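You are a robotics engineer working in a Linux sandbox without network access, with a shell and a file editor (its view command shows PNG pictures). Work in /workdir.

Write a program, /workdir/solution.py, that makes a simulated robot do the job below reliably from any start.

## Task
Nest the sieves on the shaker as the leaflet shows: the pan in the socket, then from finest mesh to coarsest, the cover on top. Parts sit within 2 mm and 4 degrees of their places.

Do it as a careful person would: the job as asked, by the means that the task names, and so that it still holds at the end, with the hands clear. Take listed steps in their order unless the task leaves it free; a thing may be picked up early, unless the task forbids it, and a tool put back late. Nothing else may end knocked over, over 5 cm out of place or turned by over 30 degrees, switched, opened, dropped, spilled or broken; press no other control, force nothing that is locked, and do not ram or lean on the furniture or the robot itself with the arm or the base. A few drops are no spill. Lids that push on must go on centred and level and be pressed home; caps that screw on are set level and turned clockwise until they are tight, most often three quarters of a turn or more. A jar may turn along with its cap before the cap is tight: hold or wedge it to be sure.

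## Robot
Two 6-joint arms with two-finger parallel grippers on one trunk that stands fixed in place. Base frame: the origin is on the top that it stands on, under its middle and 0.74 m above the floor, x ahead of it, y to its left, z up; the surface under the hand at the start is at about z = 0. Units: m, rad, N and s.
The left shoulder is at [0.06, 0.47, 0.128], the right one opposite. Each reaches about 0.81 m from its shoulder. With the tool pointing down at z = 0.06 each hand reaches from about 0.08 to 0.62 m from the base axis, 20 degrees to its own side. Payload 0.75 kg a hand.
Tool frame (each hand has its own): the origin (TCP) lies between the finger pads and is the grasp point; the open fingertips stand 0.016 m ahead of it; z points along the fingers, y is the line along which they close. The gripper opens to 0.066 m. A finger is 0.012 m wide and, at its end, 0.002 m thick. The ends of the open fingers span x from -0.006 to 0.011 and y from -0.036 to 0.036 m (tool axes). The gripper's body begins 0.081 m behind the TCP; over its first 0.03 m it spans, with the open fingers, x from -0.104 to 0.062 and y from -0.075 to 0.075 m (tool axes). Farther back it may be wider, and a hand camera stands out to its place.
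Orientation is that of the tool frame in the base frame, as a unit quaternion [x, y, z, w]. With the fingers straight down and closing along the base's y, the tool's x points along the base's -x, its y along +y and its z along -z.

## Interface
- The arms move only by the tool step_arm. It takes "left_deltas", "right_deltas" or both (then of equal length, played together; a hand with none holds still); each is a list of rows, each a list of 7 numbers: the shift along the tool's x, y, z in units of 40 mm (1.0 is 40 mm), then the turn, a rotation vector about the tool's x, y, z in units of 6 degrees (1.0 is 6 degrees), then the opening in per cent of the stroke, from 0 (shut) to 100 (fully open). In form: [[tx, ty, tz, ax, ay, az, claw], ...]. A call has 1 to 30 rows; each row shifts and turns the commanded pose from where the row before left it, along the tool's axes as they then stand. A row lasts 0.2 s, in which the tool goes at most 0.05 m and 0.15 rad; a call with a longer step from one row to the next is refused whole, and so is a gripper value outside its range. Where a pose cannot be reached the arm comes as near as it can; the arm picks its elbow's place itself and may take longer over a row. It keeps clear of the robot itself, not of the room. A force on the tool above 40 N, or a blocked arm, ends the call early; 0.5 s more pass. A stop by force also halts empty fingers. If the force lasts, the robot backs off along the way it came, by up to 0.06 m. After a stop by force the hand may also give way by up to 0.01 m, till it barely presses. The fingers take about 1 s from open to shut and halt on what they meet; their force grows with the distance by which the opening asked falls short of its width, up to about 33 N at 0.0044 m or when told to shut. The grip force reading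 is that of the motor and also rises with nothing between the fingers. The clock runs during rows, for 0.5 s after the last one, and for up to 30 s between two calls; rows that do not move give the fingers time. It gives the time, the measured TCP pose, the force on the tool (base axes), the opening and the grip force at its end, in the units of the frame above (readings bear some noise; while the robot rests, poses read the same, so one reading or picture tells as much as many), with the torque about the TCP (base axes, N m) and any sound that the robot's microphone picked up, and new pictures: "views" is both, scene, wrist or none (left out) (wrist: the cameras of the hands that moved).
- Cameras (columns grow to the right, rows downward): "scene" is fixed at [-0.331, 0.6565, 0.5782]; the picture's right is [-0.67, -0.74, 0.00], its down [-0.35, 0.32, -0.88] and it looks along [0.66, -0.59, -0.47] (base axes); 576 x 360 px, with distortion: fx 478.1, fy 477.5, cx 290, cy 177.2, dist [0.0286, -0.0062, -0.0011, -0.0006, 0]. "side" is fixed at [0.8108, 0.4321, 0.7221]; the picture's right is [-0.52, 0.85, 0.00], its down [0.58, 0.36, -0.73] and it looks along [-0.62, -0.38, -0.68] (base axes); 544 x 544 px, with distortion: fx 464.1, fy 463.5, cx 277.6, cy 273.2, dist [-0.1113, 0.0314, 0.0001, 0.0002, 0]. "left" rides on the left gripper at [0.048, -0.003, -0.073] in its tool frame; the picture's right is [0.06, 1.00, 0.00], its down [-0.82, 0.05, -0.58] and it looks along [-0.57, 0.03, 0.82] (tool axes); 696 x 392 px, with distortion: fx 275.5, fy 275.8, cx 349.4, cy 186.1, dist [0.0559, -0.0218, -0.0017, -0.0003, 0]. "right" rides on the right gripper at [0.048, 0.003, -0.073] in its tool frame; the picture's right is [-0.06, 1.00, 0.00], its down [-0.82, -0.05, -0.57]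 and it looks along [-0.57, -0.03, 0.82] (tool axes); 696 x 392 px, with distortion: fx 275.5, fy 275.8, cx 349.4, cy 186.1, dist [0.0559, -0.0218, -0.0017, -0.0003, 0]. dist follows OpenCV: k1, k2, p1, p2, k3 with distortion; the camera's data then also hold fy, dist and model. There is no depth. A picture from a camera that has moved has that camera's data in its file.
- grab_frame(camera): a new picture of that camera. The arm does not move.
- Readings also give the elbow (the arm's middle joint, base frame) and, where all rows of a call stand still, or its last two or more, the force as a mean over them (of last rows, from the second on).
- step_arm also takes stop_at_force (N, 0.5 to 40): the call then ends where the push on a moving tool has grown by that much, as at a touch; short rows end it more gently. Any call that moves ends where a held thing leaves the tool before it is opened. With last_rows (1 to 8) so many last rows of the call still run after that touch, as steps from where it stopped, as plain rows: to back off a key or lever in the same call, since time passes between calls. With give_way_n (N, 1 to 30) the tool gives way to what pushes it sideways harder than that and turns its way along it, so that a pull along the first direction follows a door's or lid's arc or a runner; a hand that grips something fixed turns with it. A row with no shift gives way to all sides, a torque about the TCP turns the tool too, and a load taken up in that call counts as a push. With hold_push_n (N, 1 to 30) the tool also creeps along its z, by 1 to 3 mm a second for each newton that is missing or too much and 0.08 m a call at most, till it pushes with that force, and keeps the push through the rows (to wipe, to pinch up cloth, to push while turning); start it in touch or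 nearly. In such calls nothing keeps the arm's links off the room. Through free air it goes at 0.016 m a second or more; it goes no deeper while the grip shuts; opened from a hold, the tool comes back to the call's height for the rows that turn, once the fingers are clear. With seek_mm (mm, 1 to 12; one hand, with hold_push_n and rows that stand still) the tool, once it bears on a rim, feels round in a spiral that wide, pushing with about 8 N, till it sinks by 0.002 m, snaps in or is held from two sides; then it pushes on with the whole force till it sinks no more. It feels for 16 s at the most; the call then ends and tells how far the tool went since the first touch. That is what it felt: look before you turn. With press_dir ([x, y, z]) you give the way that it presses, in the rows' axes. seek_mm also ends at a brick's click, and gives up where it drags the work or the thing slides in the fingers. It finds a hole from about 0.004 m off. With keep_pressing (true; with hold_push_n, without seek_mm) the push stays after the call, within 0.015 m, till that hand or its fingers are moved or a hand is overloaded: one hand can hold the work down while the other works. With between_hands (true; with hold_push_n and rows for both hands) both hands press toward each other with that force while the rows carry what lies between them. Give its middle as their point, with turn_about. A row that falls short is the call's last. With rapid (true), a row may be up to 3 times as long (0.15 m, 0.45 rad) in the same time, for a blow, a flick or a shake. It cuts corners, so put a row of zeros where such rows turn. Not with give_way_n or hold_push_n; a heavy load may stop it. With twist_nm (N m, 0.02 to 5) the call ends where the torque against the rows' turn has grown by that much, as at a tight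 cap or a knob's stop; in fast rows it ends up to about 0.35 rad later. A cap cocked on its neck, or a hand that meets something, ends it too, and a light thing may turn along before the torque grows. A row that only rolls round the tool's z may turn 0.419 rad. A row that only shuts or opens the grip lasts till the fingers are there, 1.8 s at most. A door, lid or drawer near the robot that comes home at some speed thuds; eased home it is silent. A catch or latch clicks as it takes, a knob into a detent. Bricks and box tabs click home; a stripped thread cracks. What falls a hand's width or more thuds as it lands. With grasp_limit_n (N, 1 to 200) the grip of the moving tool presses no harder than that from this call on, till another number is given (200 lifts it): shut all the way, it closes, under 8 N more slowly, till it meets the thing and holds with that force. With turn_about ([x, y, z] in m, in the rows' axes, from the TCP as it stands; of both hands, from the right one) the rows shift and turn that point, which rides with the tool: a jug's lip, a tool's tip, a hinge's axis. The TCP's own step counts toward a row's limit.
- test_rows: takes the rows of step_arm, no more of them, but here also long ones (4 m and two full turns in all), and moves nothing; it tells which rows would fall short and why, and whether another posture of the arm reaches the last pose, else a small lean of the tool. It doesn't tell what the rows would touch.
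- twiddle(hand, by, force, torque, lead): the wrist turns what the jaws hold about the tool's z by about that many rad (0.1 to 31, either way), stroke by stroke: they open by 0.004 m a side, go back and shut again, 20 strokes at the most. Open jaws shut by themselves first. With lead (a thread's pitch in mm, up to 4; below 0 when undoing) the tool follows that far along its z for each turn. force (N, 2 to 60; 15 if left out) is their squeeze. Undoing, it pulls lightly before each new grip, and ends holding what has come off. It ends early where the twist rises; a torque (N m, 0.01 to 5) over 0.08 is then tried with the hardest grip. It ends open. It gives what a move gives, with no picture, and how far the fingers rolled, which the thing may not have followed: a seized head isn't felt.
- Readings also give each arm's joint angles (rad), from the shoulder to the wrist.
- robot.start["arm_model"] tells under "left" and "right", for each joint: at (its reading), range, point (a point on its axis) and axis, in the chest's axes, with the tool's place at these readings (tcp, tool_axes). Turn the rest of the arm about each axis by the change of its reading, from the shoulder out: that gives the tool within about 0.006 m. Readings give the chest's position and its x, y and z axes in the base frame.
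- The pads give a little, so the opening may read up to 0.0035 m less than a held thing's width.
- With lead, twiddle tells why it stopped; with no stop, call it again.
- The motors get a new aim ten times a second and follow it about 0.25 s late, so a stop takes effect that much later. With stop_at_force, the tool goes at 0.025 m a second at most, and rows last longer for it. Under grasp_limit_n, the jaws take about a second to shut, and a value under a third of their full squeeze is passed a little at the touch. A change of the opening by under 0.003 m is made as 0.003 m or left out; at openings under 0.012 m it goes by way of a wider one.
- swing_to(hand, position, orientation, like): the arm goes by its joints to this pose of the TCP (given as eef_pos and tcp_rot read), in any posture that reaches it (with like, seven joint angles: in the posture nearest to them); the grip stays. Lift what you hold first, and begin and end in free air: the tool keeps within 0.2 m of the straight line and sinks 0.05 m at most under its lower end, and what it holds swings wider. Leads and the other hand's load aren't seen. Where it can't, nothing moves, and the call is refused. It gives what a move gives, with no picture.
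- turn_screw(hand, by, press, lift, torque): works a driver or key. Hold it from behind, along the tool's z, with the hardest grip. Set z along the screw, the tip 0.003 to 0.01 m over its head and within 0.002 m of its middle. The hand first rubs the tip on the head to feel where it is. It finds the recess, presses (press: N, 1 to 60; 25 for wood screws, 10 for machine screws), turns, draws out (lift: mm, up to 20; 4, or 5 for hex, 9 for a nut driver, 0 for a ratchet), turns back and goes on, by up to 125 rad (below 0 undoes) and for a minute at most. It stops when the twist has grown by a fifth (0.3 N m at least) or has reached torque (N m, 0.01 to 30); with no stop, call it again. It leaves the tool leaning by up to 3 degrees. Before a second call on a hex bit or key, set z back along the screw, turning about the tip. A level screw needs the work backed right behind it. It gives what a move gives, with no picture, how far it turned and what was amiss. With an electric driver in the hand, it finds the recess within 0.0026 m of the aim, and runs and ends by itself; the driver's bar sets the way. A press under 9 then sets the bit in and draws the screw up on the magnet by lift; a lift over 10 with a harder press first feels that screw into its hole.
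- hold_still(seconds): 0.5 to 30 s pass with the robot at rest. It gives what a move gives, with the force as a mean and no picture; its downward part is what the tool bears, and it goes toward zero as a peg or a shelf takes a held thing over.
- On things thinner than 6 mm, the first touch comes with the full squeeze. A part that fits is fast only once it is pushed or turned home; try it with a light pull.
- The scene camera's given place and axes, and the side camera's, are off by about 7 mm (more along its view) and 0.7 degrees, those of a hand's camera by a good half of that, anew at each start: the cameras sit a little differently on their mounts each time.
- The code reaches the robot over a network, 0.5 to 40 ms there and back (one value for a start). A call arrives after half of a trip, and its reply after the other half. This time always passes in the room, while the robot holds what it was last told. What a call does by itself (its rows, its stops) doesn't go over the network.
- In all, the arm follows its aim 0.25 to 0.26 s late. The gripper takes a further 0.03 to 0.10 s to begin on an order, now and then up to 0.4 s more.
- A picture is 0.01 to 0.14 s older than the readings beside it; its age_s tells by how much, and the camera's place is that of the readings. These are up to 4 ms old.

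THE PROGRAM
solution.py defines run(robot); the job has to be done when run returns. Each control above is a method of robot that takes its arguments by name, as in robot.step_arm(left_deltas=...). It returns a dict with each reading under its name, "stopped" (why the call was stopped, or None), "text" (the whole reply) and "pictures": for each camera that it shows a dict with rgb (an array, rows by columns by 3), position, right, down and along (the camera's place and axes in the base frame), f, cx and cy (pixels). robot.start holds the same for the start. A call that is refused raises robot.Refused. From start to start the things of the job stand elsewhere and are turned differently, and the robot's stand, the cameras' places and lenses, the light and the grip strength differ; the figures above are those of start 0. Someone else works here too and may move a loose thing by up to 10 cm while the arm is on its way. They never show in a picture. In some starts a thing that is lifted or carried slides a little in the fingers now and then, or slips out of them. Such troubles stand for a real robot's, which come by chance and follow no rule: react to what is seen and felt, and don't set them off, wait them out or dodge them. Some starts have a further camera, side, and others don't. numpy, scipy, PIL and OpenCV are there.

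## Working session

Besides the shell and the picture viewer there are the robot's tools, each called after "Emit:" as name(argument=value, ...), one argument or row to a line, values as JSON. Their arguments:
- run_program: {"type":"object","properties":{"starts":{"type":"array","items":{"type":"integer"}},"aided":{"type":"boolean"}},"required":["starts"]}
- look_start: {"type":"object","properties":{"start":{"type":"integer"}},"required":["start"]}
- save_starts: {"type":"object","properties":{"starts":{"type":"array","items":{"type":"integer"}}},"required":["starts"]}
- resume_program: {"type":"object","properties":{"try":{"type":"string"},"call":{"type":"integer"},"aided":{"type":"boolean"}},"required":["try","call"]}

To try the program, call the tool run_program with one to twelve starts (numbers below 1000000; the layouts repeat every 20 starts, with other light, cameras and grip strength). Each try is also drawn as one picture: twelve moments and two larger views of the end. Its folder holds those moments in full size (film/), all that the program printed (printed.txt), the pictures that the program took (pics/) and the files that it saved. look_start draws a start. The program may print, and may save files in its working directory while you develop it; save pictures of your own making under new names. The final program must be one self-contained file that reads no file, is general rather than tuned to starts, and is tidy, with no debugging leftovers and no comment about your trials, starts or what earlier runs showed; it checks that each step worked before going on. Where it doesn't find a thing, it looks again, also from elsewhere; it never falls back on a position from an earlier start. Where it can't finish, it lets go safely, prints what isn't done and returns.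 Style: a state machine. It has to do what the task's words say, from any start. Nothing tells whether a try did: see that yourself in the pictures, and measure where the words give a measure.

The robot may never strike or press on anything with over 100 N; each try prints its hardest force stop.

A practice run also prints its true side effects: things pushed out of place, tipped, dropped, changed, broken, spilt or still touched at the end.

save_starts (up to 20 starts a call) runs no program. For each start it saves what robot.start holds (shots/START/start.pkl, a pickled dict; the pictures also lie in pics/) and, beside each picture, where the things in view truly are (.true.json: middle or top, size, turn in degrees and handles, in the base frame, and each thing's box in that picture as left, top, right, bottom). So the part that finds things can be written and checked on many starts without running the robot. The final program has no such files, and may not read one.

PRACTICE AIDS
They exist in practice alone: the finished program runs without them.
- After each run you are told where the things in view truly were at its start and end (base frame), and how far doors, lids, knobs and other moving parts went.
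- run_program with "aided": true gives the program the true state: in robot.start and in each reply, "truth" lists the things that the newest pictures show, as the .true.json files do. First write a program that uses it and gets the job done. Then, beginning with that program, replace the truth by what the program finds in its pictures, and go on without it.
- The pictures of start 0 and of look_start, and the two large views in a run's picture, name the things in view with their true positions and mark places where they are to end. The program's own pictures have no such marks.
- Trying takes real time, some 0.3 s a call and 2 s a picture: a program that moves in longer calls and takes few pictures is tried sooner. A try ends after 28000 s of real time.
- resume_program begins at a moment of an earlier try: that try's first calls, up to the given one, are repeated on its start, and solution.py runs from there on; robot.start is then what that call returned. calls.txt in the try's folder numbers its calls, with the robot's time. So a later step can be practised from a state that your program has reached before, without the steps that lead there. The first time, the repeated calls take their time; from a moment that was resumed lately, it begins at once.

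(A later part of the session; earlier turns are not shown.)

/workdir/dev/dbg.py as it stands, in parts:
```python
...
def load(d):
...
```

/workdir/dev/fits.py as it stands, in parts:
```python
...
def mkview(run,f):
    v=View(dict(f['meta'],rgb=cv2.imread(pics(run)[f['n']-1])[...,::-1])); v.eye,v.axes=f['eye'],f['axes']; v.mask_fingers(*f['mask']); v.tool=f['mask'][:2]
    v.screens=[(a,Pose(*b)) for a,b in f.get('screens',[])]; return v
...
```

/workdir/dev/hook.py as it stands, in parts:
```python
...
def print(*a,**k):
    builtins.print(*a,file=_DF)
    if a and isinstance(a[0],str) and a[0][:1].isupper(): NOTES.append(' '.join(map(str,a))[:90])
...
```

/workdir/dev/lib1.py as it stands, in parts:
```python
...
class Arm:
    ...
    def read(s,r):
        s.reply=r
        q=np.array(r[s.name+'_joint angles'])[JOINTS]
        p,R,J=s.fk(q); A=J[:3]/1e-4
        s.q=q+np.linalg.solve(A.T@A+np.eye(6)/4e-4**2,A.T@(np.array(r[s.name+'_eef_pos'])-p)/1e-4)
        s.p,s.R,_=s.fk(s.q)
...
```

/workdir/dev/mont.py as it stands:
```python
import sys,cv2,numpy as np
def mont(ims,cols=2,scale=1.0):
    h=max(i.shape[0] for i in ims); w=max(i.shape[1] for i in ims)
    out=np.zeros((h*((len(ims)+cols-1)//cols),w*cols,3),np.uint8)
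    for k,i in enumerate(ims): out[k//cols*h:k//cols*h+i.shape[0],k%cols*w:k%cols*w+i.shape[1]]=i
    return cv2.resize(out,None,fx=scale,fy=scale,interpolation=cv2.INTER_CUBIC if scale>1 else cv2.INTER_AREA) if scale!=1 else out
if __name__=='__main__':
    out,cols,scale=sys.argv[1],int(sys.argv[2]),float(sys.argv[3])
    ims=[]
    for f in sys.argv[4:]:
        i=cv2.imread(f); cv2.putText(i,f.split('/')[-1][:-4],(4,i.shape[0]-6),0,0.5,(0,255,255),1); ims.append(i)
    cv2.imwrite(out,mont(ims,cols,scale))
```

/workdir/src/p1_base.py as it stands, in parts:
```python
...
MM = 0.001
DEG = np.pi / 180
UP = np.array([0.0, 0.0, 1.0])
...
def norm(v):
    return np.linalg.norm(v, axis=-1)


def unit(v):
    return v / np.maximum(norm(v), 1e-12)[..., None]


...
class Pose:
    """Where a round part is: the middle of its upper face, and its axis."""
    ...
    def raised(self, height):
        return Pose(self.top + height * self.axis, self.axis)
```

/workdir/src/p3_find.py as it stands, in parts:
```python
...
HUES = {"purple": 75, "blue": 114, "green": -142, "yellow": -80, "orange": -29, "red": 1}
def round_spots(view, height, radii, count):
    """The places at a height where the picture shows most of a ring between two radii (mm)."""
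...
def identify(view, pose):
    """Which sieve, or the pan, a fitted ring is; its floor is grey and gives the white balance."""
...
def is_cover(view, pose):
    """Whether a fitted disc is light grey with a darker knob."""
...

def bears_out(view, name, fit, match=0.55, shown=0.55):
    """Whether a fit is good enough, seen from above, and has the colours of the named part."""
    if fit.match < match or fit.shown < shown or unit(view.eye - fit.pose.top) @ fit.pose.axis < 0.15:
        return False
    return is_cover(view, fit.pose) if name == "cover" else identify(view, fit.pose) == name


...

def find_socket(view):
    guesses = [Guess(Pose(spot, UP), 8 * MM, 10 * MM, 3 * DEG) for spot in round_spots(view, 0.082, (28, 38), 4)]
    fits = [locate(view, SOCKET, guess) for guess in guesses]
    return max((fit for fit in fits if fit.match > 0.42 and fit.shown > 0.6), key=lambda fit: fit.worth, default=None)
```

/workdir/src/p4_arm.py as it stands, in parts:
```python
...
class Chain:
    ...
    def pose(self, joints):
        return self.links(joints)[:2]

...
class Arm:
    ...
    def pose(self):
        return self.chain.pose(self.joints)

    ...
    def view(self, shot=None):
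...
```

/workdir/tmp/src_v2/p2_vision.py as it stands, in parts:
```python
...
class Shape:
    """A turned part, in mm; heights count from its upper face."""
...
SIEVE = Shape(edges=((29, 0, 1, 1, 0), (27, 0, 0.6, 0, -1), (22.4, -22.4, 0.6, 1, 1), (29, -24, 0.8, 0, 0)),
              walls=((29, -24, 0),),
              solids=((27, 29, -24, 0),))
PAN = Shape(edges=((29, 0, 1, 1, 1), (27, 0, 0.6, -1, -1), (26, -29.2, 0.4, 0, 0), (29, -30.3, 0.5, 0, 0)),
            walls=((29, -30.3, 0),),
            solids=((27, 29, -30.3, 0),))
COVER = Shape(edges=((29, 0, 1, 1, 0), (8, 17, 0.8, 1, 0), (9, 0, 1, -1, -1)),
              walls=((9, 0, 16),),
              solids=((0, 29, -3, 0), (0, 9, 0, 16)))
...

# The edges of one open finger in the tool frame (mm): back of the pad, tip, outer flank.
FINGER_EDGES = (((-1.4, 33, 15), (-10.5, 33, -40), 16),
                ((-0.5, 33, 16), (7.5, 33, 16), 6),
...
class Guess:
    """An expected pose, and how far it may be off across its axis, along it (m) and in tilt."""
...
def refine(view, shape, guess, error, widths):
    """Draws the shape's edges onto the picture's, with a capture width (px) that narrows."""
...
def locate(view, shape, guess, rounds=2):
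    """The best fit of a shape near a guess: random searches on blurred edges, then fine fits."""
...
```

View /workdir/runs/014_start1/film.png

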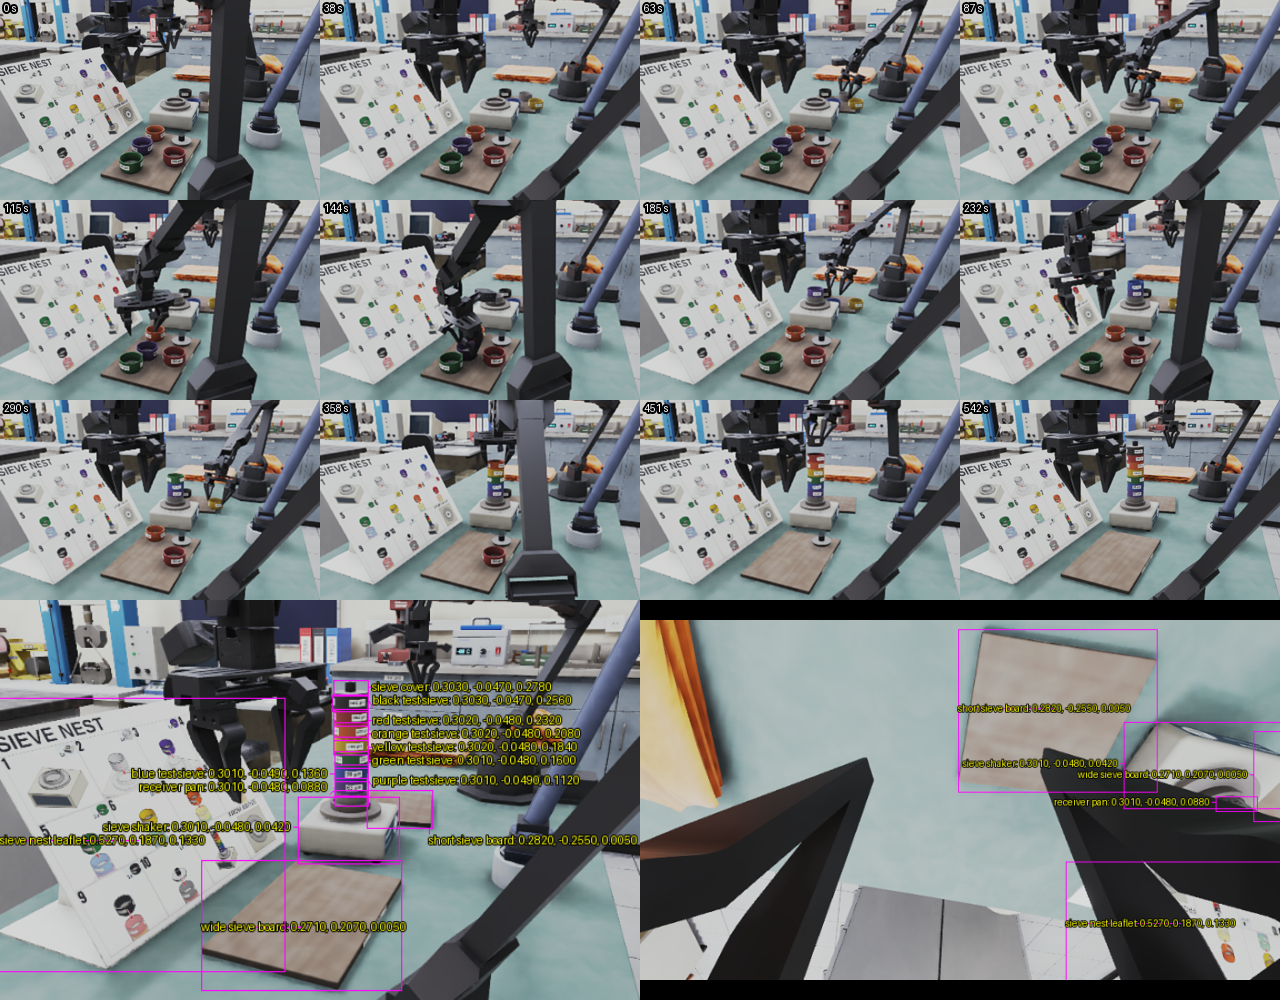

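```bash
cd /workdir && grep -v nudge runs/014_start1/debug.txt | cut -c1-170 | sed -n 1,75p; cat dev/fits.py dev/an3.py | head -80
```

```text
> survey pan None try 0
     travel 1 to [200.  199.9 270. ] short [ 4.8 -1.9 -4. ]
     travel 1 to [320.  199.9 270. ] short [-2.3  1.   2.8]
     travel 1 to [250. 380. 250.] short [-0.  -1.6 -0.2]
     travel 1 to [ 200.1 -280.1  270. ] short [ 1.6  0.6 -2.2]
     travel 1 to [ 320.1 -280.1  270. ] short [-4.7 -2.2  2.5]
     travel 1 to [ 250.  -380.1  250. ] short [ 1.5  1.  -0.4]
   scan pic 1 {'red': 0.9, 'green': 0.82, 'orange': 0.84, 'purple': 0.84, 'cover': 0.91} False
   scan pic 2 {'purple': 0.93, 'orange': 0.9, 'red': 0.89, 'green': 0.86, 'pan': 0.55, 'cover': 0.91, 'blue': 0.76} True
   scan pic 3 {'yellow': 0.76, 'black': 0.6, 'pan': 0.7} True
   scan pic 4 {'blue': 0.73, 'black': 0.6, 'pan': 0.73} True
> view_socket pan right try 0
     travel 1 to [ 250.  -380.1  250. ] short [ 1.5 -0.3 -1.5]
     travel 1 to [292.8 -35.8 169.2] short [0.2 1.6 2.3]
   fit#0 pic5 SOCKET m0.66 s0.99 d [ 0.2 -0.1  1.4] tilt [ 0.4 -0.1] tool [-12.8  -2.7  86.3]
     travel 1 to [250. 380. 250.] short [ 2.5 -1.1  0.5]
     travel 1 to [304.5 -52.9 173.2] short [-0.2 -1.1  4.4]
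   fit#1 pic6 SOCKET m0.42 s1.00 d [ 1.3  2.  -2.6] tilt [1.2 1.2] tool [-15.3   3.7  93.3]
> choose pan right try 0
     travel 1 to [ 245.4 -312.4  158.5] short [ 1.1  2.5 -2.4]
   scan pic 7 {'pan': 0.8, 'yellow': 0.72, 'blue': 0.72, 'black': 0.63} True
   grasp cost 0.1 lean 20 swerve 14 offsets [-0.4 -0.1  0.  -1.   1.   1.5]
> reach pan right try 1
     travel 1 to [ 238.7 -316.    94.3] short [ 0.3  1.2 -1.1]
   fit#2 pic8 PAN m0.67 s0.98 d [0.2 1.  0.2] tilt [-0.3  0.4] tool [10.3 -0.4 52.6]
   fit#3 pic9 PAN m0.68 s1.00 d [ 0.2  0.7 -0.3] tilt [-0.2  0.3] tool [ 9.1 -0.1 23.6]
> grip pan right try 1
   fit#4 pic10 PAN m0.67 s0.74 d [-0.   0.   0.2] tilt [0.6 1.4] tool [-0.4 -0.1 -0.4]
   opening 0.057
> carry pan right try 1
     travel 1 to [ 353.5 -100.5  138.3] short [-2.1 -2.5  3.4]
   fit#5 pic11 PAN m0.62 s0.74 d [ 0.1  0.1 -0.1] tilt [-0.5 -0.5] tool [-0.4 -0.1 -0.3]
   fit#6 pic11 SOCKET m0.49 s0.72 d [-0.2  0.2 -1.3] tilt [-0.1  0.5] tool [13.5 69.2 58.7]
> align pan right try 1
   fit#7 pic12 PAN m0.65 s0.74 d [-0.  -0.1  0.1] tilt [-0.4 -0.1] tool [-0.4 -0.1 -0.4]
   fit#8 pic12 SOCKET m0.60 s0.45 d [ 0.2 -0.1  0.1] tilt [0.  0.1] tool [13.4 -0.4 36.3]
   truth pan ([301, -48, 107], 0) on ([301, -48, 42], 0)
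> lower pan right try 1
   fit#9 pic13 PAN m0.62 s0.74 d [-0.1 -0.2  0.2] tilt [-0.  -0.8] tool [-0.2 -0.1 -0.6]
   truth pan ([301, -48, 88], 1) on ([301, -48, 42], 0)
> release pan right try 1
   fit#10 pic14 PAN m0.55 s1.00 d [ 0.6 -0.2  0.3] tilt [-0.1  0.2] tool [ 6.9 13.6 64.4]
   truth pan ([301, -48, 88], 0) on ([301, -48, 42], 0)
> accept pan right try 1
   astray est [ 0.7  0.1 18.7] socket [303.9 -52.2  83. ]
> choose purple right try 0
     travel 1 to [ 250.  -380.1  250. ] short [ 1.6  1.5 -2. ]
     travel 1 to [318.  203.9 154.7] short [-1.9  2.7  4. ]
   scan pic 15 {'purple': 0.91, 'cover': 0.91, 'orange': 0.87} True
   grasp cost 0.1 lean 20 swerve 8 offsets [-0.3  0.   0.3  2.4 -2.8  1.7]
> reach purple left try 1
     travel 1 to [314.3 206.2  90.2] short [-0.4  0.4 -3.5]
   fit#11 pic16 SIEVE m0.53 s0.60 d [-16.2  11.2  -8.8] tilt [ 6.9 -4.5] tool [28.6 -3.7 49.2]
   fit#12 pic17 SIEVE m0.49 s0.94 d [-4.9  3.6  3.9] tilt [ 0.8 -0.3] tool [14.9 -1.  18.1]
> withdraw purple left try 1
> choose purple left try 1
     travel 1 to [302.7 214.8 146.5] short [-0.1  1.1  2. ]
   scan pic 18 {'purple': 0.92, 'orange': 0.88, 'green': 0.87, 'cover': 0.9} True
   grasp cost 2.4 lean 15 swerve -63 offsets [-0.2 -0.   0.3  2.4 -2.9  1.7]
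> reach purple left try 2
     travel 1 to [298.9 223.6  90.6] short [-1.  -0.7 -4.3]
   fit#13 pic19 SIEVE m0.87 s1.00 d [ 0.8 -0.1 -0.4] tilt [-0.1 -0.2] tool [ 8.5  2.1 46.2]
   fit#14 pic20 SIEVE m0.84 s1.00 d [-0.  -0.6  0.2] tilt [-0.1 -0.2] tool [ 7.3 -0.3 23.8]
> grip purple left try 2
   fit#15 pic21 SIEVE m0.85 s0.79 d [ 0.8 -0.5  0.6] tilt [ 1.6 -0.8] tool [ 1.2  0.8 -1.6]
   opening 0.0568
> carry purple left try 2
     travel 1 to [359.9 -10.7 155.5] short [-0.6  2.8  0.7]
   fit#16 pic22 SIEVE m0.86 s0.81 d [ 0.  -0.2 -0.2] tilt [-0.4 -0.4] tool [ 1.   0.7 -1.3]
   fit#17 pic22 PAN m0.71 s0.79 d [-0.4 -0.6  0.4] tilt [0.2 0.1] tool [  4.  -72.   52.2]
> align purple left try 2
   fit#18 pic23 SIEVE m0.85 s0.81 d [0. 0. 0.] tilt [-0.2 -0.5] tool [ 1.   0.7 -1.4]
   fit#19 pic23 PAN m0.80 s0.23 d [-0.1 -0.2  0. ] tilt [ 0.1 -0. ] tool [11.1  0.1 37.2]
   truth purple ([301, -48, 127], 1) on ([301, -48, 88], 0)
> lower purple left try 2
# usage: fits.py run cols size fit#...   (whole picture with the fit drawn if size==0)
import sys,os
exec(open('/workdir/dev/dbg.py').read())
def pics(run): return [f for f in sorted(glob.glob(run+'/pics/*.png'),key=lambda f:int(os.path.basename(f).split('_')[0])) if not os.path.basename(f).startswith('000')]
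def mkview(run,f):
    v=View(dict(f['meta'],rgb=cv2.imread(pics(run)[f['n']-1])[...,::-1])); v.eye,v.axes=f['eye'],f['axes']; v.mask_fingers(*f['mask']); v.tool=f['mask'][:2]
    v.screens=[(a,Pose(*b)) for a,b in f.get('screens',[])]; return v
if __name__=='__main__':
    cols,size=int(sys.argv[1]),int(sys.argv[2]); ims=[]
    for a in sys.argv[3:]:
        if a.startswith('runs'): run=a; L=pickle.load(open(run+'/log.pkl','rb')); continue
        f=L['fits'][int(a)]; v=mkview(run,f); sh=globals()[f['shape']]; P=Pose(*f['fit']); txt='%s #%s %s m%.2f s%.2f'%(run.split('_')[-1],a,f['state'],f['match'],f['shown'])
        if size: ims.append(draw(v,sh,P,size,txt))
        else:
            im=(255*(v.image[...,::-1].clip(0,255)/255)**0.75).astype(np.uint8).copy(); pts,pix,nor,w,s,_=v.trace(sh,P.top[None],P.axis[None],48)
            for p,x,y in zip(pix[0],w[0],s[0]):
                if x>0 and y: cv2.circle(im,(int(p[0]*8),int(p[1]*8)),8,(255,0,255),-1,cv2.LINE_AA,3)
            cv2.putText(im,txt,(3,386),0,0.5,(0,255,255),1); ims.append(im)
    cv2.imwrite('/workdir/tmp/a.png',mont(ims,cols))
import sys
exec(open('/workdir/dev/dbg.py').read())
np.set_printoptions(precision=1,suppress=True,linewidth=200,formatter={'float':lambda x:'%5.1f'%x})
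class A: pass
def arms_of(L):
    out={}
    for h in('left','right'):
        a=A(); a.name=h; a.chain=Chain(L['start'],h); a.offsets=np.zeros(6)
        o,R=np.array(L['start'][h+'_eef_pos']),Rotation.from_quat(L['start'][h+'_tcp_rot']).as_matrix()
        a.mount=(R.T@(np.array(L['start']['pictures'][h]['position'])-o),); out[h]=a
    return out
def world_of(L,upto=None):
    arms=arms_of(L); w=World(list(arms.values()))
    for s in L['sight'][:upto]:
        x=Sighting(s['name'],arms[s['arm']],s['read'],Pose(*s['seen']),s['track'],s['upright']); x.info=s; w.sightings.append(x); w.latest[x.name]=x
    for _ in range(3): w.calibrate()
    return w
def truth_top(L,s):
    n='shaker' if s.name=='socket' else s.name
    t=L['truth'][s.info['n']-1].get(n)
    return None if t is None else true_top(n,t) if n!='cover' else np.array(t['centre'])-0.0035*UP
if __name__=='__main__':
  for run in sys.argv[1:]:
    L=pickle.load(open(run+'/log.pkl','rb')); w=world_of(L); print(run,[a.offsets/DEG for a in w.arms])
    for h in('left','right'):
        for s in w.sightings:
            t=truth_top(L,s)
            if s.arm.name==h and t is not None and t[2]>0.07:
                H=turn(UP*s.arm.chain.heading(t)).T
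                print('  ',h[0],'%-7s %-11s'%(s.name,s.info['state']),H@(s.pose.top-t)/MM,'tilt',(H@s.pose.axis)[:2]/DEG)
```

```bash
cd /workdir && cat > dev/ratio.py <<'EOF'
import sys,re,collections,numpy as np
R=collections.defaultdict(list)
for run in sys.argv[1:]:
    last={}; state=None
    for line in open(run+'/debug.txt'):
        if line.startswith('> '): _,state,name=line.split()[:3]; k=0
        m=re.match(r"\s+scan pic \d+ (\{.*\})",line)
        if m and state=='choose':
            d=eval(m.group(1))
            if name in d: last[name]=d[name]
        m=re.match(r"\s+fit#(\d+) pic\d+ (\w+) m([\d.]+) s([\d.]+) d \[(.*?)\]",line)
        if m:
            k+=1; d=np.linalg.norm([float(x) for x in m.group(5).split()])
            NEST=("socket","pan","purple","blue","green","yellow","orange","red","black","cover")
            who=NEST[NEST.index(name)-1] if state in('carry','align') and k>1 else name
            if m.group(2)=='SOCKET': who='socket'
            R[state+('2' if who!=name else ''),who if who in('pan','black','cover','socket') else 'sieve'].append((float(m.group(3)),float(m.group(3))/last.get(who,1),d,run[-2:],m.group(1)))
for k in sorted(R):
    v=sorted(R[k]); print(k,len(v),'m',np.percentile([x[0] for x in v],[0,10,50]).round(2),'low ratios',['%.2f/%.2f d%.0f %s#%s'%x for x in sorted(v,key=lambda x:x[1])[:3]])
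EOF
python3 dev/ratio.py runs/014_* | cut -c1-200
```

```text
('align', 'black') 8 m [0.68 0.72 0.86] low ratios ['0.85/0.85 d0 27#76', '0.81/1.00 d0 28#70', '0.89/1.01 d0 16#74']
('align', 'cover') 8 m [0.76 0.78 0.82] low ratios ['0.79/0.87 d0 32#79', '0.81/0.88 d0 27#85', '0.85/0.91 d0 24#79']
('align', 'pan') 13 m [0.65 0.69 0.77] low ratios ['0.68/0.81 d0 31#7', '0.65/0.81 d0 t1#7', '0.76/0.85 d0 25#7']
('align', 'sieve') 52 m [0.68 0.7  0.78] low ratios ['0.68/0.79 d0 31#52', '0.68/0.80 d0 27#52', '0.68/0.82 d0 27#61']
('align2', 'black') 8 m [0.   0.36 0.6 ] low ratios ['0.00/0.00 d0 16#84', '0.57/0.57 d0 27#86', '0.52/0.64 d1 28#80']
('align2', 'pan') 9 m [0.68 0.69 0.73] low ratios ['0.68/0.76 d1 25#60', '0.69/0.76 d0 24#17', '0.73/0.82 d1 32#17']
('align2', 'sieve') 51 m [0.   0.41 0.56] low ratios ['0.00/0.00 d0 25#105', '0.00/0.00 d0 25#78', '0.00/0.00 d0 31#35']
('align2', 'socket') 13 m [0.55 0.58 0.65] low ratios ['0.55/0.55 d0 16#9', '0.57/0.57 d0 31#8', '0.60/0.60 d0 t1#8']
('carry', 'black') 8 m [0.76 0.76 0.87] low ratios ['0.87/0.87 d0 27#74', '0.82/1.01 d0 28#68', '0.90/1.02 d0 16#72']
('carry', 'cover') 8 m [0.72 0.72 0.78] low ratios ['0.72/0.79 d0 28#77', '0.72/0.79 d0 32#77', '0.79/0.87 d0 16#81']
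('carry', 'pan') 17 m [0.22 0.28 0.71] low ratios ['0.22/0.25 d4 25#11', '0.27/0.30 d3 25#25', '0.28/0.31 d3 25#39']
('carry', 'sieve') 52 m [0.69 0.72 0.82] low ratios ['0.72/0.82 d0 30#28', '0.69/0.82 d0 25#102', '0.71/0.85 d0 31#14']
('carry2', 'black') 8 m [0.68 0.7  0.82] low ratios ['0.80/0.80 d1 27#84', '0.82/0.96 d0 25#121', '0.89/1.01 d1 16#82']
('carry2', 'pan') 9 m [0.59 0.64 0.72] low ratios ['0.59/0.70 d1 27#15', '0.65/0.77 d1 31#15', '0.72/0.80 d1 25#58']
('carry2', 'sieve') 51 m [0.65 0.72 0.82] low ratios ['0.65/0.76 d1 27#60', '0.69/0.78 d1 t1#44', '0.69/0.78 d1 t1#71']
('carry2', 'socket') 17 m [0.32 0.34 0.62] low ratios ['0.32/0.32 d3 30#12', '0.34/0.34 d3 25#12', '0.34/0.34 d5 25#26']
('choose', 'black') 1 m [0.62 0.62 0.62] low ratios ['0.62/0.62 d5 27#70']
('choose', 'sieve') 1 m [0.11 0.11 0.11] low ratios ['0.11/0.11 d14 16#39']
('grip', 'black') 8 m [0.76 0.76 0.88] low ratios ['0.87/0.87 d1 27#73', '0.90/1.02 d0 16#71', '0.84/1.04 d1 28#67']
('grip', 'cover') 8 m [0.84 0.86 0.9 ] low ratios ['0.87/0.96 d1 32#76', '0.90/0.98 d1 27#82', '0.91/0.98 d1 24#76']
('grip', 'pan') 13 m [0.67 0.76 0.84] low ratios ['0.67/0.84 d0 t1#4', '0.75/0.89 d1 31#4', '0.79/0.91 d0 30#18']
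('grip', 'sieve') 51 m [0.65 0.71 0.81] low ratios ['0.65/0.74 d0 16#51', '0.68/0.80 d0 27#49', '0.70/0.81 d1 31#49']
('inspect', 'pan') 12 m [0.24 0.25 0.32] low ratios ['0.29/0.32 d3 25#28', '0.30/0.34 d4 25#14', '0.29/0.34 d4 30#14']
('lower', 'black') 8 m [0.67 0.68 0.83] low ratios ['0.84/0.84 d0 27#78', '0.78/0.96 d0 28#72', '0.83/0.98 d0 25#115']
('lower', 'cover') 8 m [0.77 0.79 0.83] low ratios ['0.81/0.89 d0 32#81', '0.83/0.90 d0 27#87', '0.83/0.91 d0 28#81']
('lower', 'pan') 17 m [0.25 0.34 0.68] low ratios ['0.25/0.29 d2 30#9', '0.34/0.38 d1 25#23', '0.34/0.38 d1 25#37']
('lower', 'sieve') 52 m [0.63 0.69 0.78] low ratios ['0.63/0.74 d0 27#54', '0.67/0.78 d0 31#54', '0.65/0.79 d0 t1#29']
('reach', 'black') 16 m [0.75 0.76 0.86] low ratios ['0.87/0.87 d0 27#72', '0.87/0.87 d7 27#71', '0.86/0.98 d0 16#70']
('reach', 'cover') 16 m [0.84 0.85 0.9 ] low ratios ['0.89/0.97 d1 27#80', '0.89/0.98 d0 32#75', '0.89/0.98 d2 32#74']
('reach', 'pan') 50 m [0.16 0.46 0.68] low ratios ['0.16/0.18 d9 16#2', '0.44/0.61 d1 13#11', '0.44/0.61 d1 13#7']
('reach', 'sieve') 107 m [0.41 0.73 0.82] low ratios ['0.41/0.48 d21 25#53', '0.49/0.54 d7 t1#12', '0.53/0.58 d22 t1#11']
('release', 'black') 8 m [0.73 0.74 0.82] low ratios ['0.81/0.81 d1 27#79', '0.86/0.98 d2 16#77', '0.80/0.99 d1 28#73']
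('release', 'cover') 7 m [0.75 0.79 0.83] low ratios ['0.82/0.90 d0 32#82', '0.82/0.90 d1 28#82', '0.83/0.90 d0 27#88']
('release', 'pan') 9 m [0.55 0.59 0.69] low ratios ['0.55/0.69 d1 t1#10', '0.60/0.71 d1 31#10', '0.66/0.78 d1 28#10']
('release', 'sieve') 50 m [0.63 0.73 0.8 ] low ratios ['0.63/0.74 d1 27#55', '0.74/0.84 d1 t1#57', '0.70/0.84 d1 27#69']
('set_down', 'pan') 4 m [0.79 0.8  0.82] low ratios ['0.79/0.92 d9 30#13', '0.82/0.92 d8 25#13', '0.83/0.92 d7 25#41']
('view_socket2', 'socket') 20 m [0.42 0.52 0.68] low ratios ['0.42/0.42 d4 t1#1', '0.49/0.49 d4 13#1', '0.52/0.52 d5 31#1']
```

```bash
cd /workdir && grep -v nudge runs/014_start13/debug.txt | cut -c1-150 | sed -n 8,50p; cat dev/dbg.py | head -30
```

```text
   scan pic 1 {'orange': 0.84, 'red': 0.9, 'green': 0.87, 'purple': 0.85, 'pan': 0.57, 'cover': 0.93} False
   scan pic 2 {'red': 0.93, 'green': 0.89, 'purple': 0.86, 'pan': 0.6, 'cover': 0.92, 'orange': 0.84} True
   scan pic 3 {'yellow': 0.72, 'black': 0.71, 'blue': 0.67, 'pan': 0.63} True
   scan pic 4 {'yellow': 0.75, 'black': 0.65, 'blue': 0.65} True
> view_socket pan right try 0
     travel 1 to [ 250.  -380.1  250. ] short [ 0.6 -1.  -2.3]
     travel 1 to [268.8 -26.5 166.7] short [-0.3  3.   1.6]
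   fit#0 pic5 SOCKET m0.67 s1.00 d [ 0.7 -0.1  0.7] tilt [-0.   0.1] tool [-15.   -2.2  86.3]
     travel 1 to [250.  379.9 250. ] short [ 2.9 -2.4 -1.5]
     travel 1 to [280.1 -43.3 170.2] short [ 1.  -0.6  4. ]
   fit#1 pic6 SOCKET m0.49 s0.99 d [-2.1  3.  -0.4] tilt [0.9 0. ] tool [-13.    7.8  90.7]
> choose pan right try 0
     travel 1 to [ 175.3 -336.7  152. ] short [ 0.5  2.2 -0.1]
   scan pic 7 {'yellow': 0.71, 'pan': 0.73} True
   grasp cost 4.0 lean 25 swerve 120 offsets [-0.2 -0.   0.3 -0.2  0.8  1. ]
> reach pan right try 1
     travel 1 to [ 166.4 -335.    90. ] short [1.3 1.1 0.1]
   fit#2 pic8 PAN m0.55 s0.95 d [0.4 0.2 0.3] tilt [-17.7   1.1] tool [12.3  0.7 52.6]
   fit#3 pic9 PAN m0.47 s0.97 d [-0.  -0.2  0.1] tilt [-17.7   1. ] tool [11.1 -0.4 23. ]
> withdraw pan right try 1
> choose pan right try 1
     travel 1 to [ 174.9 -337.4  153.3] short [-2.2 -1.4  0.3]
   scan pic 10 {'yellow': 0.7, 'pan': 0.72} True
   grasp cost 6.0 lean 25 swerve 120 offsets [-0.1 -0.   0.3 -0.2  0.8  1. ]
> reach pan right try 2
     travel 1 to [ 166.9 -335.4   89.8] short [ 1.8  1.5 -0. ]
   fit#4 pic11 PAN m0.54 s0.96 d [-0.3  0.4  0.3] tilt [-17.8   1. ] tool [11.1  1.2 53. ]
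   fit#5 pic12 PAN m0.45 s0.97 d [ 0.1 -0.1  0.2] tilt [-17.7   1. ] tool [10.8  0.5 23.2]
> withdraw pan right try 2
> choose pan right try 2
     travel 1 to [ 174.7 -337.6  153. ] short [-0.9 -1.5 -1. ]
   scan pic 13 {'yellow': 0.7, 'pan': 0.72} True
   grasp cost 6.5 lean 30 swerve -110 offsets [-0.1  0.   0.4 -0.2  0.8  1. ]
> reach pan right try 3
     travel 2 to [ 151.1 -322.8   83.5] short [1.7 3.8 3.3]
   fit#6 pic14 PAN m0.51 s0.94 d [-0.9  0.3 -0.4] tilt [-16.7   0.8] tool [14.4 -6.  55.1]
   fit#7 pic15 PAN m0.44 s0.96 d [ 0.2 -0.4  0.3] tilt [-17.    0.9] tool [12.2  0.1 20.9]
> withdraw pan right try 3
> choose pan right try 3
     travel 2 to [ 173.7 -337.7  152.2] short [-0.6 -1.5 -4. ]
   scan pic 16 {'yellow': 0.72, 'pan': 0.71} True
   grasp cost 8.1 lean 25 swerve 120 offsets [-0.1 -0.   0.5 -0.3  0.8  0.9]
> reach pan right try 4
import pickle,sys,time,glob
sys.path.insert(0,'/workdir/dev')
from mont import mont
for f in sorted(glob.glob('/workdir/src/p[1-9]*.py')): exec(compile(open(f).read(),f,'exec'))
np.set_printoptions(precision=2,suppress=True,linewidth=200)
def draw(view,shape,pose,size=400,text='',half=None,im=None):
    pts,pix,nor,w,sh,_=view.trace(shape,pose.top[None],pose.axis[None],48)
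    c=view.project(pose.top-pose.axis*0.008); half=half or view.scale(pose.top)*(48 if shape is not SOCKET else 65)
    k=size/2/half; M=np.array([[k,0,size/2-k*c[0]],[0,k,size/2-k*c[1]]])
    if im is None: im=cv2.warpAffine((255*(view.image[...,::-1].clip(0,255)/255)**0.75).astype(np.uint8),M,(size,size),flags=cv2.INTER_CUBIC)
    for p,a,b in zip(pix[0],w[0],sh[0]):
        if a>0 and b:
            q=M@[*p,1]; cv2.circle(im,(int(q[0]*8),int(q[1]*8)),8,(255,0,255),-1,cv2.LINE_AA,3)
    cv2.putText(im,text,(3,size-6),0,0.45,(0,255,255),1)
    return im
def short(n): return n.split()[0] if 'test' in n else n.split()[-1]
def truthmap(T): return {short(t['name']):t for t in T or []}
def shape_of(n): return {'pan':PAN,'cover':COVER,'shaker':SOCKET}.get(n,SIEVE)
def true_top(n,t): return np.array(t['centre'])+UP*{'shaker':0.042,'cover':-0.0035}.get(n,0.0155)
def tool(l,h): return np.array(l[h+'_eef_pos']),Rotation.from_quat(l[h+'_tcp_rot']).as_matrix()
def load(d):
    L=pickle.load(open(d+'/log.pkl','rb')); sh={}
    for h in('left','right'):
        sh[h]=camera_shift([(l['pictures'][h],*tool(l,h)) for l in L if l['tag']=='start' or (l['tag']=='survey' and l['hand']==h)])
    out=[]
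    for l in L[1:]:
        h=l['hand']; p,R=tool(l,h); v=View(l['pictures'][h],R@sh[h]); v.mask_fingers(p,R,l[h+'_opening']); out.append((l,v))
    return out,sh
```

```bash
cd /workdir && awk '/^> align pan/{c++} c==1' runs/014_start25/debug.txt | cut -c1-150 | head -42; echo; awk '/^> lower purple/{c++} c==1' runs/014_start24/debug.txt | cut -c1-150 | head -32
```

```text
> align pan right try 2
     nudge [ 9.3 72.2  0. ] [-0.4 -0.1  8.6] got [10.5 73.8  0.3] lag [  2.  14. -12.  -3.   5.  -2.] 
     nudge [-1.4 -1.3 -6. ]  got [ 2.4  0.4 -1. ] lag [-2. 11.  7. -1. -2. -7.] 
     nudge [-3.7 -1.8 -6. ]  got [-4.3 -2.1 -9.4] lag [-1.  5.  6. -1. -4. -7.] 
     nudge [ 0.6  0.3 -3.8]  got [ 1.   0.1 -0.1] lag [-2. 12.  8.  3. -5. -9.] 
     nudge [-0.4  0.2 -3.7]  got [ 0.5 -0.1 -3.1] lag [-1. 11. 10.  2. -4. -7.] 
     nudge [-0.9  0.3 -2. ]  got [-1.6 -0.2 -3.7] lag [ 0.  9.  8.  2. -5. -9.] 
   fit#7 pic13 PAN m0.76 s0.77 d [-0. -0.  0.] tilt [-0.5 -0.4] tool [1.2 0.1 1.5]
   fit#8 pic13 SOCKET m0.67 s0.37 d [-0.1 -0.2  0. ] tilt [-0.   0.1] tool [15.2  0.2 39. ]
   truth pan ([350, -91, 108], 1) on ([350, -90, 42], 0)
> lower pan right try 2
     nudge [ 0.4  0.7 -3. ]  got [-0.1  0.5 -1.7] lag [ 2. 14.  4.  1. -1. -6.] err [-0.5 -0.3 19.3]
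     nudge [ 0.5  0.3 -2.9]  got [ 0.2  0.7 -3. ] lag [ 0. 15.  4.  4. -2. -7.] err [-0.3  0.5 16.3]
     nudge [ 0.3 -0.5 -1.3]  got [-0.3 -0.3 -0.9] lag [ 0. 18.  1.  1. -1. -8.] err [-0.6  0.2 15.4]
     nudge [ 0.6 -0.2 -1.2]  got [ 0.2  0.1 -1.9] lag [-1. 17.  0.  3. -2. -9.] err [-0.4  0.2 13.5]
     nudge [ 0.4 -0.2 -3. ]  got [ 1.4  0.2 -1.9] lag [-1. 15.  6.  1. -6. -7.] err [ 1.   0.5 11.6]
     nudge [-1.  -0.5 -3. ]  got [-1.2  0.1 -3.3] lag [-1. 17.  2. -1. -1. -6.] err [-0.2  0.6  8.3]
     nudge [ 0.2 -0.6 -3. ]  got [-0.4  0.1 -0.8] lag [-3. 21.  4.  2. -8. -6.] err [-0.6  0.6  7.5]
     nudge [ 0.8 -0.9 -3. ]  got [-0.1  0.2 -1. ] lag [ -6.  27.   3.   3. -12.  -9.] err [-0.7  0.8  6.5]
     nudge [ 0.8 -0.9 -3. ]  got [ 0.  -0.1 -0.2] lag [ -7.  33.   3.   2. -18. -10.] err [-0.7  0.7  6.3]
     nudge [ 0.8 -0.9 -2.9]  got [ 0.3  0.1 -2.9] lag [ -8.  34.   2.   1. -20.  -6.] err [-0.3  0.8  3.4]
     nudge [ 0.5 -1.1 -1.3]  got [ 0.1 -0.2 -0. ] lag [ -8.  38.   1.  -5. -21.  -1.] err [-0.2  0.6  3.3]
     nudge [ 0.4 -1.1 -1.3]  got [ 0.5  0.  -0.4] lag [-10.  39.   2.  -7. -22.   0.] err [0.2 0.6 2.9]
     nudge [-0.4 -1.1 -1.2]  got [ 0.1 -0.2  0. ] lag [-10.  39.   6. -13. -27.   4.] err [0.3 0.5 3. ]
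     nudge [-0.7 -1.  -1.2]  got [ 0.1 -0.1  0.1] lag [-12.  39.  11. -11. -31.   0.] err [0.4 0.4 3.1]
     nudge [-0.8 -0.9 -1.2]  got [ 0.5  0.1 -0.6] lag [-15.  38.  14. -11. -29.   0.] err [0.9 0.5 2.5]
     nudge [-1.1 -0.5  0. ]  got [ 0.3 -0.1 -0.6] lag [-15.  36.  14. -15. -21.   3.] err [1.2 0.4 1.9]
     nudge [-1.2 -0.4  0. ]  got [ 0.1 -0.  -0.2] lag [-16.  32.  19. -14. -22.   2.] err [1.3 0.4 1.7]
     nudge [-1.3 -0.4  0. ]  got [-0.  -0.1 -0.1] lag [-16.  29.  22. -15. -20.   2.] err [1.3 0.3 1.5]
     nudge [-1.3 -0.3  0. ]  got [-0.  -0.1 -0.1] lag [-17.  27.  23. -15. -15.   0.] err [1.3 0.2 1.5]
     nudge [-1.3 -0.2  0. ]  got [ 0.2 -0.9 -0.7] lag [-15.  25.  22. -15.  -5.  -2.] err [ 1.5 -0.7  0.8]
     nudge [-1.5  0.7  0. ]  got [-0.   0.  -0.8] lag [-14.  19.  28. -16.  -5.   0.] err [ 1.5 -0.7 -0. ]
     nudge [-1.5  0.7  0. ]  got [ 0.2  0.1 -1.1] lag [-12.  15.  28. -21.   3.   6.] err [ 1.7 -0.6 -1.1]
     nudge [-1.7  0.6  0. ]  got [-0.   0.  -0.2] lag [-10.  10.  35. -22.   2.   9.] err [ 1.7 -0.6 -1.3]
     nudge [-1.7  0.6  0. ]  got [-0.1  0.1 -0. ] lag [-11.   9.  35. -17.  11.   6.] err [ 1.6 -0.5 -1.4]
     nudge [-1.5  0.5  0. ]  got [-0.1 -0.  -0.1] lag [-10.   6.  38. -16.  14.   6.] err [ 1.6 -0.5 -1.5]
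     nudge [-1.5  0.5  0. ]  got [-0.1  0.1  0. ] lag [-10.   5.  38. -16.  22.   6.] err [ 1.4 -0.4 -1.5]
     nudge [-1.3  0.4  0. ]  got [-0.2  0.1 -0.1] lag [ -9.   3.  40. -17.  25.   6.] err [ 1.2 -0.3 -1.6]
     nudge [-1.2  0.3  0. ]  got [-1.   0.3 -0.2] lag [-10.   2.  41. -14.  24.   6.] err [ 0.2  0.1 -1.7]
   fit#9 pic14 PAN m0.45 s0.77 d [-0.9 -0.5  2.4] tilt [-1.8 -6.5] tool [ 1.1  0.6 -1.1]
   fit#10 pic14 PAN m0.69 s0.75 d [-1.6 -2.5  4.2] tilt [-2.1 -4.6] tool [ 2.2  0.  -3.6]
   truth pan ([349, -91, 90], 5) on ([350, -90, 42], 0)

> lower purple left try 1
     nudge [-0.7  0.4 -3. ]  got [-0.  -0.3 -2.1] lag [ -2.   0.  15.   6. -12.  -4.] err [ 0.6 -0.8 14. ]
     nudge [-0.6  0.7 -2.8]  got [-0.   0.4 -2.1] lag [ -3.  -3.  23.   8. -19.  -2.] err [ 0.6 -0.4 11.9]
     nudge [-0.6  0.4 -1.6]  got [-1.6 -0.2 -5.3] lag [ -4.  -4.  16.   6. -16.  -0.] err [-1.  -0.6  6.7]
     nudge [1.  0.6 0. ]  got [-0.   0.1 -0.1] lag [ -5.   0.   8.   6. -13.  -1.] err [-1.  -0.4  6.6]
     nudge [1.1 0.5 0. ]  got [ 0.2  1.8 -0.9] lag [-3.  4. -2.  9. -6. -1.] err [-0.8  1.3  5.7]
     nudge [ 0.8 -1.4  0. ]  got [ 1.3 -0.1  0.5] lag [-1.  2.  3.  7. -9.  2.] err [0.5 1.2 6.2]
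     nudge [-0.5 -1.3  0. ]  got [ 0. -0.  0.] lag [  2.  -0.   7.   2. -11.   6.] err [0.5 1.2 6.2]
     nudge [-0.5 -1.2  0. ]  got [-0.2 -1.  -0.1] lag [  3.  -2.   9.   2. -12.   6.] err [0.3 0.2 6.1]
     nudge [-0.3 -0.2 -2.8]  got [-0.  -0.3 -1.1] lag [  2.  -1.  13.   3. -15.   5.] err [ 0.3 -0.1  4.9]
     nudge [-0.3  0.1 -2.2]  got [ 0.3 -0.1 -1.2] lag [  2.  -1.  15.   3. -14.   5.] err [ 0.5 -0.2  3.7]
     nudge [-0.5  0.2 -1.5]  got [-0.  0. -1.] lag [  2.  -3.  20.   3. -18.   5.] err [ 0.5 -0.2  2.7]
     nudge [-1.1  0.3 -1.2]  got [ 0.4 -0.4 -1.7] lag [  0.  -8.  26.   4. -16.   1.] err [ 1.  -0.6  1. ]
     nudge [-1.   0.6  0. ]  got [ 0.  0. -0.] lag [ -1.  -9.  26.   5. -10.   1.] err [ 1.  -0.5  1. ]
     nudge [-1.1  0.6  0. ]  got [-0.1 -0.  -0. ] lag [ -2. -11.  29.   5.  -8.  -0.] err [ 0.8 -0.6  1. ]
     nudge [-1.   0.7  0. ]  got [-1.   0.2 -0.2] lag [ -3. -11.  27.   5.  -6.  -0.] err [-0.2 -0.4  0.8]
     nudge [0.2 0.4 0. ]  got [-0.1  0.   0. ] lag [ -3. -10.  26.   5.  -6.  -1.] err [-0.3 -0.3  0.8]
     nudge [0.5 0.7 0. ]  got [-0.1  0.   0. ] lag [-4. -7. 21.  6. -4. -3.] err [-0.4 -0.3  0.8]
     nudge [0.9 0.8 0. ]  got [ 0. -0.  0.] lag [-5. -3. 13.  4.  1. -1.] err [-0.4 -0.3  0.8]
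     nudge [0.9 0.8 0. ]  got [-0.   0.1  0. ] lag [-6.  1.  7.  4.  3. -0.] err [-0.4 -0.2  0.8]
     nudge [1.1 0.5 0. ]  got [-0.7  1.   0.1] lag [-5.  4.  4.  4. -4.  1.] err [-1.1  0.8  1. ]
     nudge [ 1.1 -0.8  0. ]  got [-0.2  0.3  0.1] lag [-3.  8. -2.  1. -4.  4.] err [-1.3  1.1  1.1]
     nudge [ 1.3 -1.1  0. ]  got [1.2 0.1 0.1] lag [-1.  8. -1.  2. -6.  5.] err [-0.1  1.2  1.2]
     nudge [ 0.1 -1.2  0. ]  got [ 0.2 -0.  -0. ] lag [ 1.  8. -0.  2. -7.  4.] err [0.1 1.2 1.2]
     nudge [-0.1 -1.2  0. ]  got [ 0.5 -0.4 -0.2] lag [ 3.  5.  4.  0. -8.  6.] err [0.6 0.8 1. ]
     nudge [-0.7 -1.   0. ]  got [-0.1 -0.1  0.1] lag [  4.   2.  10.   2. -12.   5.] err [0.5 0.7 1. ]
     nudge [-0.7 -1.   0. ]  got [-0.  -0.2 -0. ] lag [  5.  -2.  16.   2. -15.   5.] err [0.5 0.5 1. ]
     nudge [-0.9 -0.8  0. ]  got [ 0.2 -1.   0.1] lag [  4.  -4.  21.   4. -14.   3.] err [ 0.7 -0.4  1.1]
     nudge [-0.7  0.4  0. ]  got [-0.   0.  -0.1] lag [  3.  -8.  26.   4. -16.   2.] err [ 0.7 -0.4  1. ]
     nudge [-1.   0.6  0. ]  got [ 0.  -0.1 -0.1] lag [  2.  -9.  27.   6. -12.  -0.] err [ 0.7 -0.5  0.9]
     nudge [-1.   0.7  0. ]  got [-0.3 -0.1  0.1] lag [ 0. -9. 25.  8. -5. -1.] err [ 0.5 -0.6  1. ]
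     nudge [-0.8  0.9  0. ]  got [-0.4 -0.  -0.1] lag [ -2. -11.  28.   9.  -6.  -4.] err [ 0.1 -0.6  0.9]
```

```bash
cd /workdir && cp -r src tmp/src_v3 && python3 - <<'EOF'
import re
def sub(f,a,b):
    s=open(f).read(); assert s.count(a)==1,(f,a,s.count(a)); open(f,'w').write(s.replace(a,b))
# ---- vision shapes
sub('src/p2_vision.py','''
# The edges of one open finger''','''
# Seen from the side: the socket with the nest in it, a sieve in the nest, and the cover on it.
FOOT = Shape(edges=((36, 0, 1, 1, 0), (36, -12, 0.8, -1, -1), (54.8, -12, 1, 1, -1)),
             walls=(),
             solids=((0, 36, -12, 0), (0, 29.5, 0, 190)))
BAND = Shape(edges=((29, 0, 1, 0, 0), (29, -24, 1, 0, 0)), walls=((29, -24, 0),), solids=((0, 29, -60, 30),))
KNOB = Shape(edges=((9, 0, 0.3, 0, 0),), walls=((9, 1, 8), (9, 8, 15), (29, -3, 0)), solids=((0, 9, -3, 30),))

# The edges of one open finger''')
# ---- finder
s=open('src/p3_find.py').read()
a=s.index('def bears_out'); b=s.index('def find_socket')
s=s[:a]+'''def looks_real(view, name, fit):
    """Whether a fit may start a new sighting: clear, steeply from above (unlike a print) and of the right colours."""
    ray = unit(view.eye - fit.pose.top)
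    steep = ray[2] > np.cos(50 * DEG) and ray @ fit.pose.axis > np.cos(53 * DEG) and fit.pose.axis[2] > np.cos(35 * DEG)
    if not steep or fit.shown < 0.55 or fit.match < {"cover": 0.68, "black": 0.56}.get(name, 0.6):
        return False
    return is_cover(view, fit.pose) if name == "cover" else identify(view, fit.pose) == name


def bears_out(view, name, fit):
    """Whether a fit confirms a thing at the place where it is expected."""
    if name == "socket":
        return fit.worth > 0.37
    colour = identify(view, fit.pose)
    return fit.worth > (0.38 if name == "pan" else 0.5) and (colour == name if name in HUES else colour not in HUES)


def find_parts(view, wanted, height):
    """The best fit for each wanted part in view whose top is near a height."""
    found = {}
    for spot in round_spots(view, height, (21, 33), 12):
        guess = Guess(Pose(spot, UP), 8 * MM, 12 * MM, 13 * DEG)
        fit = locate(view, SIEVE, guess, 1)
        name = identify(view, fit.pose)
        fits = {}
        if name in wanted and name != "pan" and fit.match > 0.45:
            fits[name] = locate(view, SIEVE, replace(guess, pose=fit.pose))
        if name not in HUES and fit.match > 0.3:
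            if "pan" in wanted:
                fits["pan"] = locate(view, PAN, guess)
            if "cover" in wanted:
                fits["cover"] = locate(view, COVER, replace(guess, pose=guess.pose.raised(-0.018), tilt=8 * DEG))
        real = [name for name, fit in fits.items()
                if abs(fit.pose.top[2] - height) < 0.03 and looks_real(view, name, fit)]
        if real:
            name = max(real, key=lambda name: fits[name].worth)
            found[name] = max(fits[name], found.get(name, fits[name]), key=lambda fit: fit.worth)
    return found


'''+s[b:]+'''

def side_offset(view, socket, shape, height):
    """From a side view: the direction across it, and how far that way a nested part is off the socket's axis."""
    foot = refine(view, FOOT, Guess(Pose(socket, UP), 4 * MM, 4 * MM, 1.5 * DEG), np.zeros(5), (4, 3, 2, 1.4, 0.9))
    foot = refine(view, FOOT, Guess(foot.pose, 2 * MM, MM, 2 * DEG), np.zeros(5), (1.4, 0.9, 0.6, 0.6))
    place = foot.pose.raised(height)
    part = refine(view, shape, Guess(place, 2 * MM, MM, 0.01 * DEG), np.zeros(5), (3, 2, 1.4, 0.9, 0.6, 0.6))
    across = unit(np.cross(place.axis, place.top - view.eye))
    return across, (part.pose.top - place.top) @ across, min(foot.match, part.match)
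'''
open('src/p3_find.py','w').write(s)
EOF
cat > dev/side2.py <<'EOF'
import sys
runs=sys.argv[1:]; __name__='x'
exec(open('/workdir/dev/an3.py').read()); exec(open('/workdir/dev/fits.py').read())
np.set_printoptions(precision=1,suppress=True,linewidth=200,formatter={'float':lambda x:'%5.1f'%x})
H=np.r_[19+24*np.arange(8),190]*MM; E=[]
for run in runs:
    L=pickle.load(open(run+'/log.pkl','rb'))
    for f in L.get('side',[]):
        v=mkview(run,f); T={}
        for t in L['truth'][:f['n']+1]: T.update(t)
        r=[side_offset(v,f['places']['socket'],BAND if i<8 else KNOB,H[i]) for i in range(1,9)]
        tr=np.array([np.array(T[n]['centre'])-T['shaker']['centre'] for n in NEST[1:]])@r[0][0]/MM
        o=np.array([x[1] for x in r])/MM; E.append(o-tr)
        print(run[-7:],f['arm'][0],'est',o,'true',tr,'m %.2f %.2f'%(min(x[2] for x in r[:-1]),r[-1][2]))
print(np.sqrt((np.array(E)**2).mean(0)).round(2).tolist())
EOF
python3 dev/side2.py runs/014_start{1,16,24,25,27,28,32}
```

```text
_start1 r est [ -0.4  -0.1  -0.0  -0.5  -1.0  -1.2  -1.1  -1.1] true [ -0.5  -0.5   0.0  -0.8  -0.8  -0.8  -1.1  -1.1] m 0.64 0.66
_start1 l est [ -0.3  -0.5   0.1   0.3   0.9   1.2   1.4   2.1] true [ -0.8  -1.0  -0.7   0.1  -0.0  -0.2   1.0   0.9] m 0.70 0.77
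start16 r est [  0.3   0.1  -0.1  -0.3  -0.1   0.2   0.8   0.9] true [  0.0   0.4   0.4  -0.9   0.1   0.1   0.1   1.4] m 0.70 0.77
start16 l est [ -0.1   0.3   0.4   0.2  -0.0  -0.8  -1.0  -0.8] true [  0.2   0.6   0.7   1.4   0.6   0.6   0.7   0.2] m 0.71 0.81
start24 r est [ -0.6   0.3   0.0  -0.2  -0.4  -0.3  -0.5  -0.5] true [ -1.0  -0.2   0.6  -0.2  -0.8  -0.8   0.0  -0.6] m 0.64 0.80
start24 l est [  1.6   0.8   0.7   0.8   0.7   0.3   0.1   0.1] true [  2.1   1.2   0.3   1.1   0.6   0.6  -0.3  -0.8] m 0.71 0.81
start25 r est [  0.1  -0.4  -0.7  -1.3  -1.3  -1.1  -1.1  -0.9] true [  0.1  -0.7  -0.5  -1.2  -1.4  -1.3  -0.5  -0.5] m 0.72 0.79
start25 l est [  0.1   0.6   0.3   0.9   1.2   1.7   1.4   1.7] true [ -0.1   0.8  -0.6   0.3   1.6   1.6   0.6   0.6] m 0.60 0.80
start27 r est [  0.8   0.4   0.7   0.5   0.5   0.6   1.1   1.1] true [  0.8   0.9   0.4   0.9   0.6   0.7   1.3   0.9] m 0.67 0.73
start27 l est [ -0.3  -0.1  -0.3  -0.9  -0.7  -0.5  -0.3  -0.4] true [ -0.0  -0.2  -0.8  -2.3  -1.1  -1.3  -1.0  -1.6] m 0.55 0.70
start28 r est [  0.2   0.6   1.0   0.6   0.4   0.2   0.3   0.4] true [  0.7   0.2   1.0   0.5  -0.0  -0.1  -0.1   0.3] m 0.66 0.72
start28 l est [ -0.5  -1.3  -1.7  -1.5  -1.4  -1.1  -1.0  -0.6] true [ -1.3  -1.9  -2.9  -1.8  -2.3  -2.5  -2.6  -2.3] m 0.73 0.84
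start32 l est [ -0.6  -0.5  -0.6  -1.2  -1.2  -1.8  -2.7  -2.3] true [ -0.4  -0.6  -0.8  -1.8  -2.4  -3.0  -3.1  -3.3] m 0.66 0.82
start32 r est [  0.2   0.5   0.7   0.3   0.1   0.3   0.2   0.3] true [ -0.2  -0.2  -0.3   0.5  -0.0  -0.6  -0.6  -0.7] m 0.68 0.82
[0.38, 0.42, 0.61, 0.6, 0.55, 0.81, 0.8, 0.9]
```

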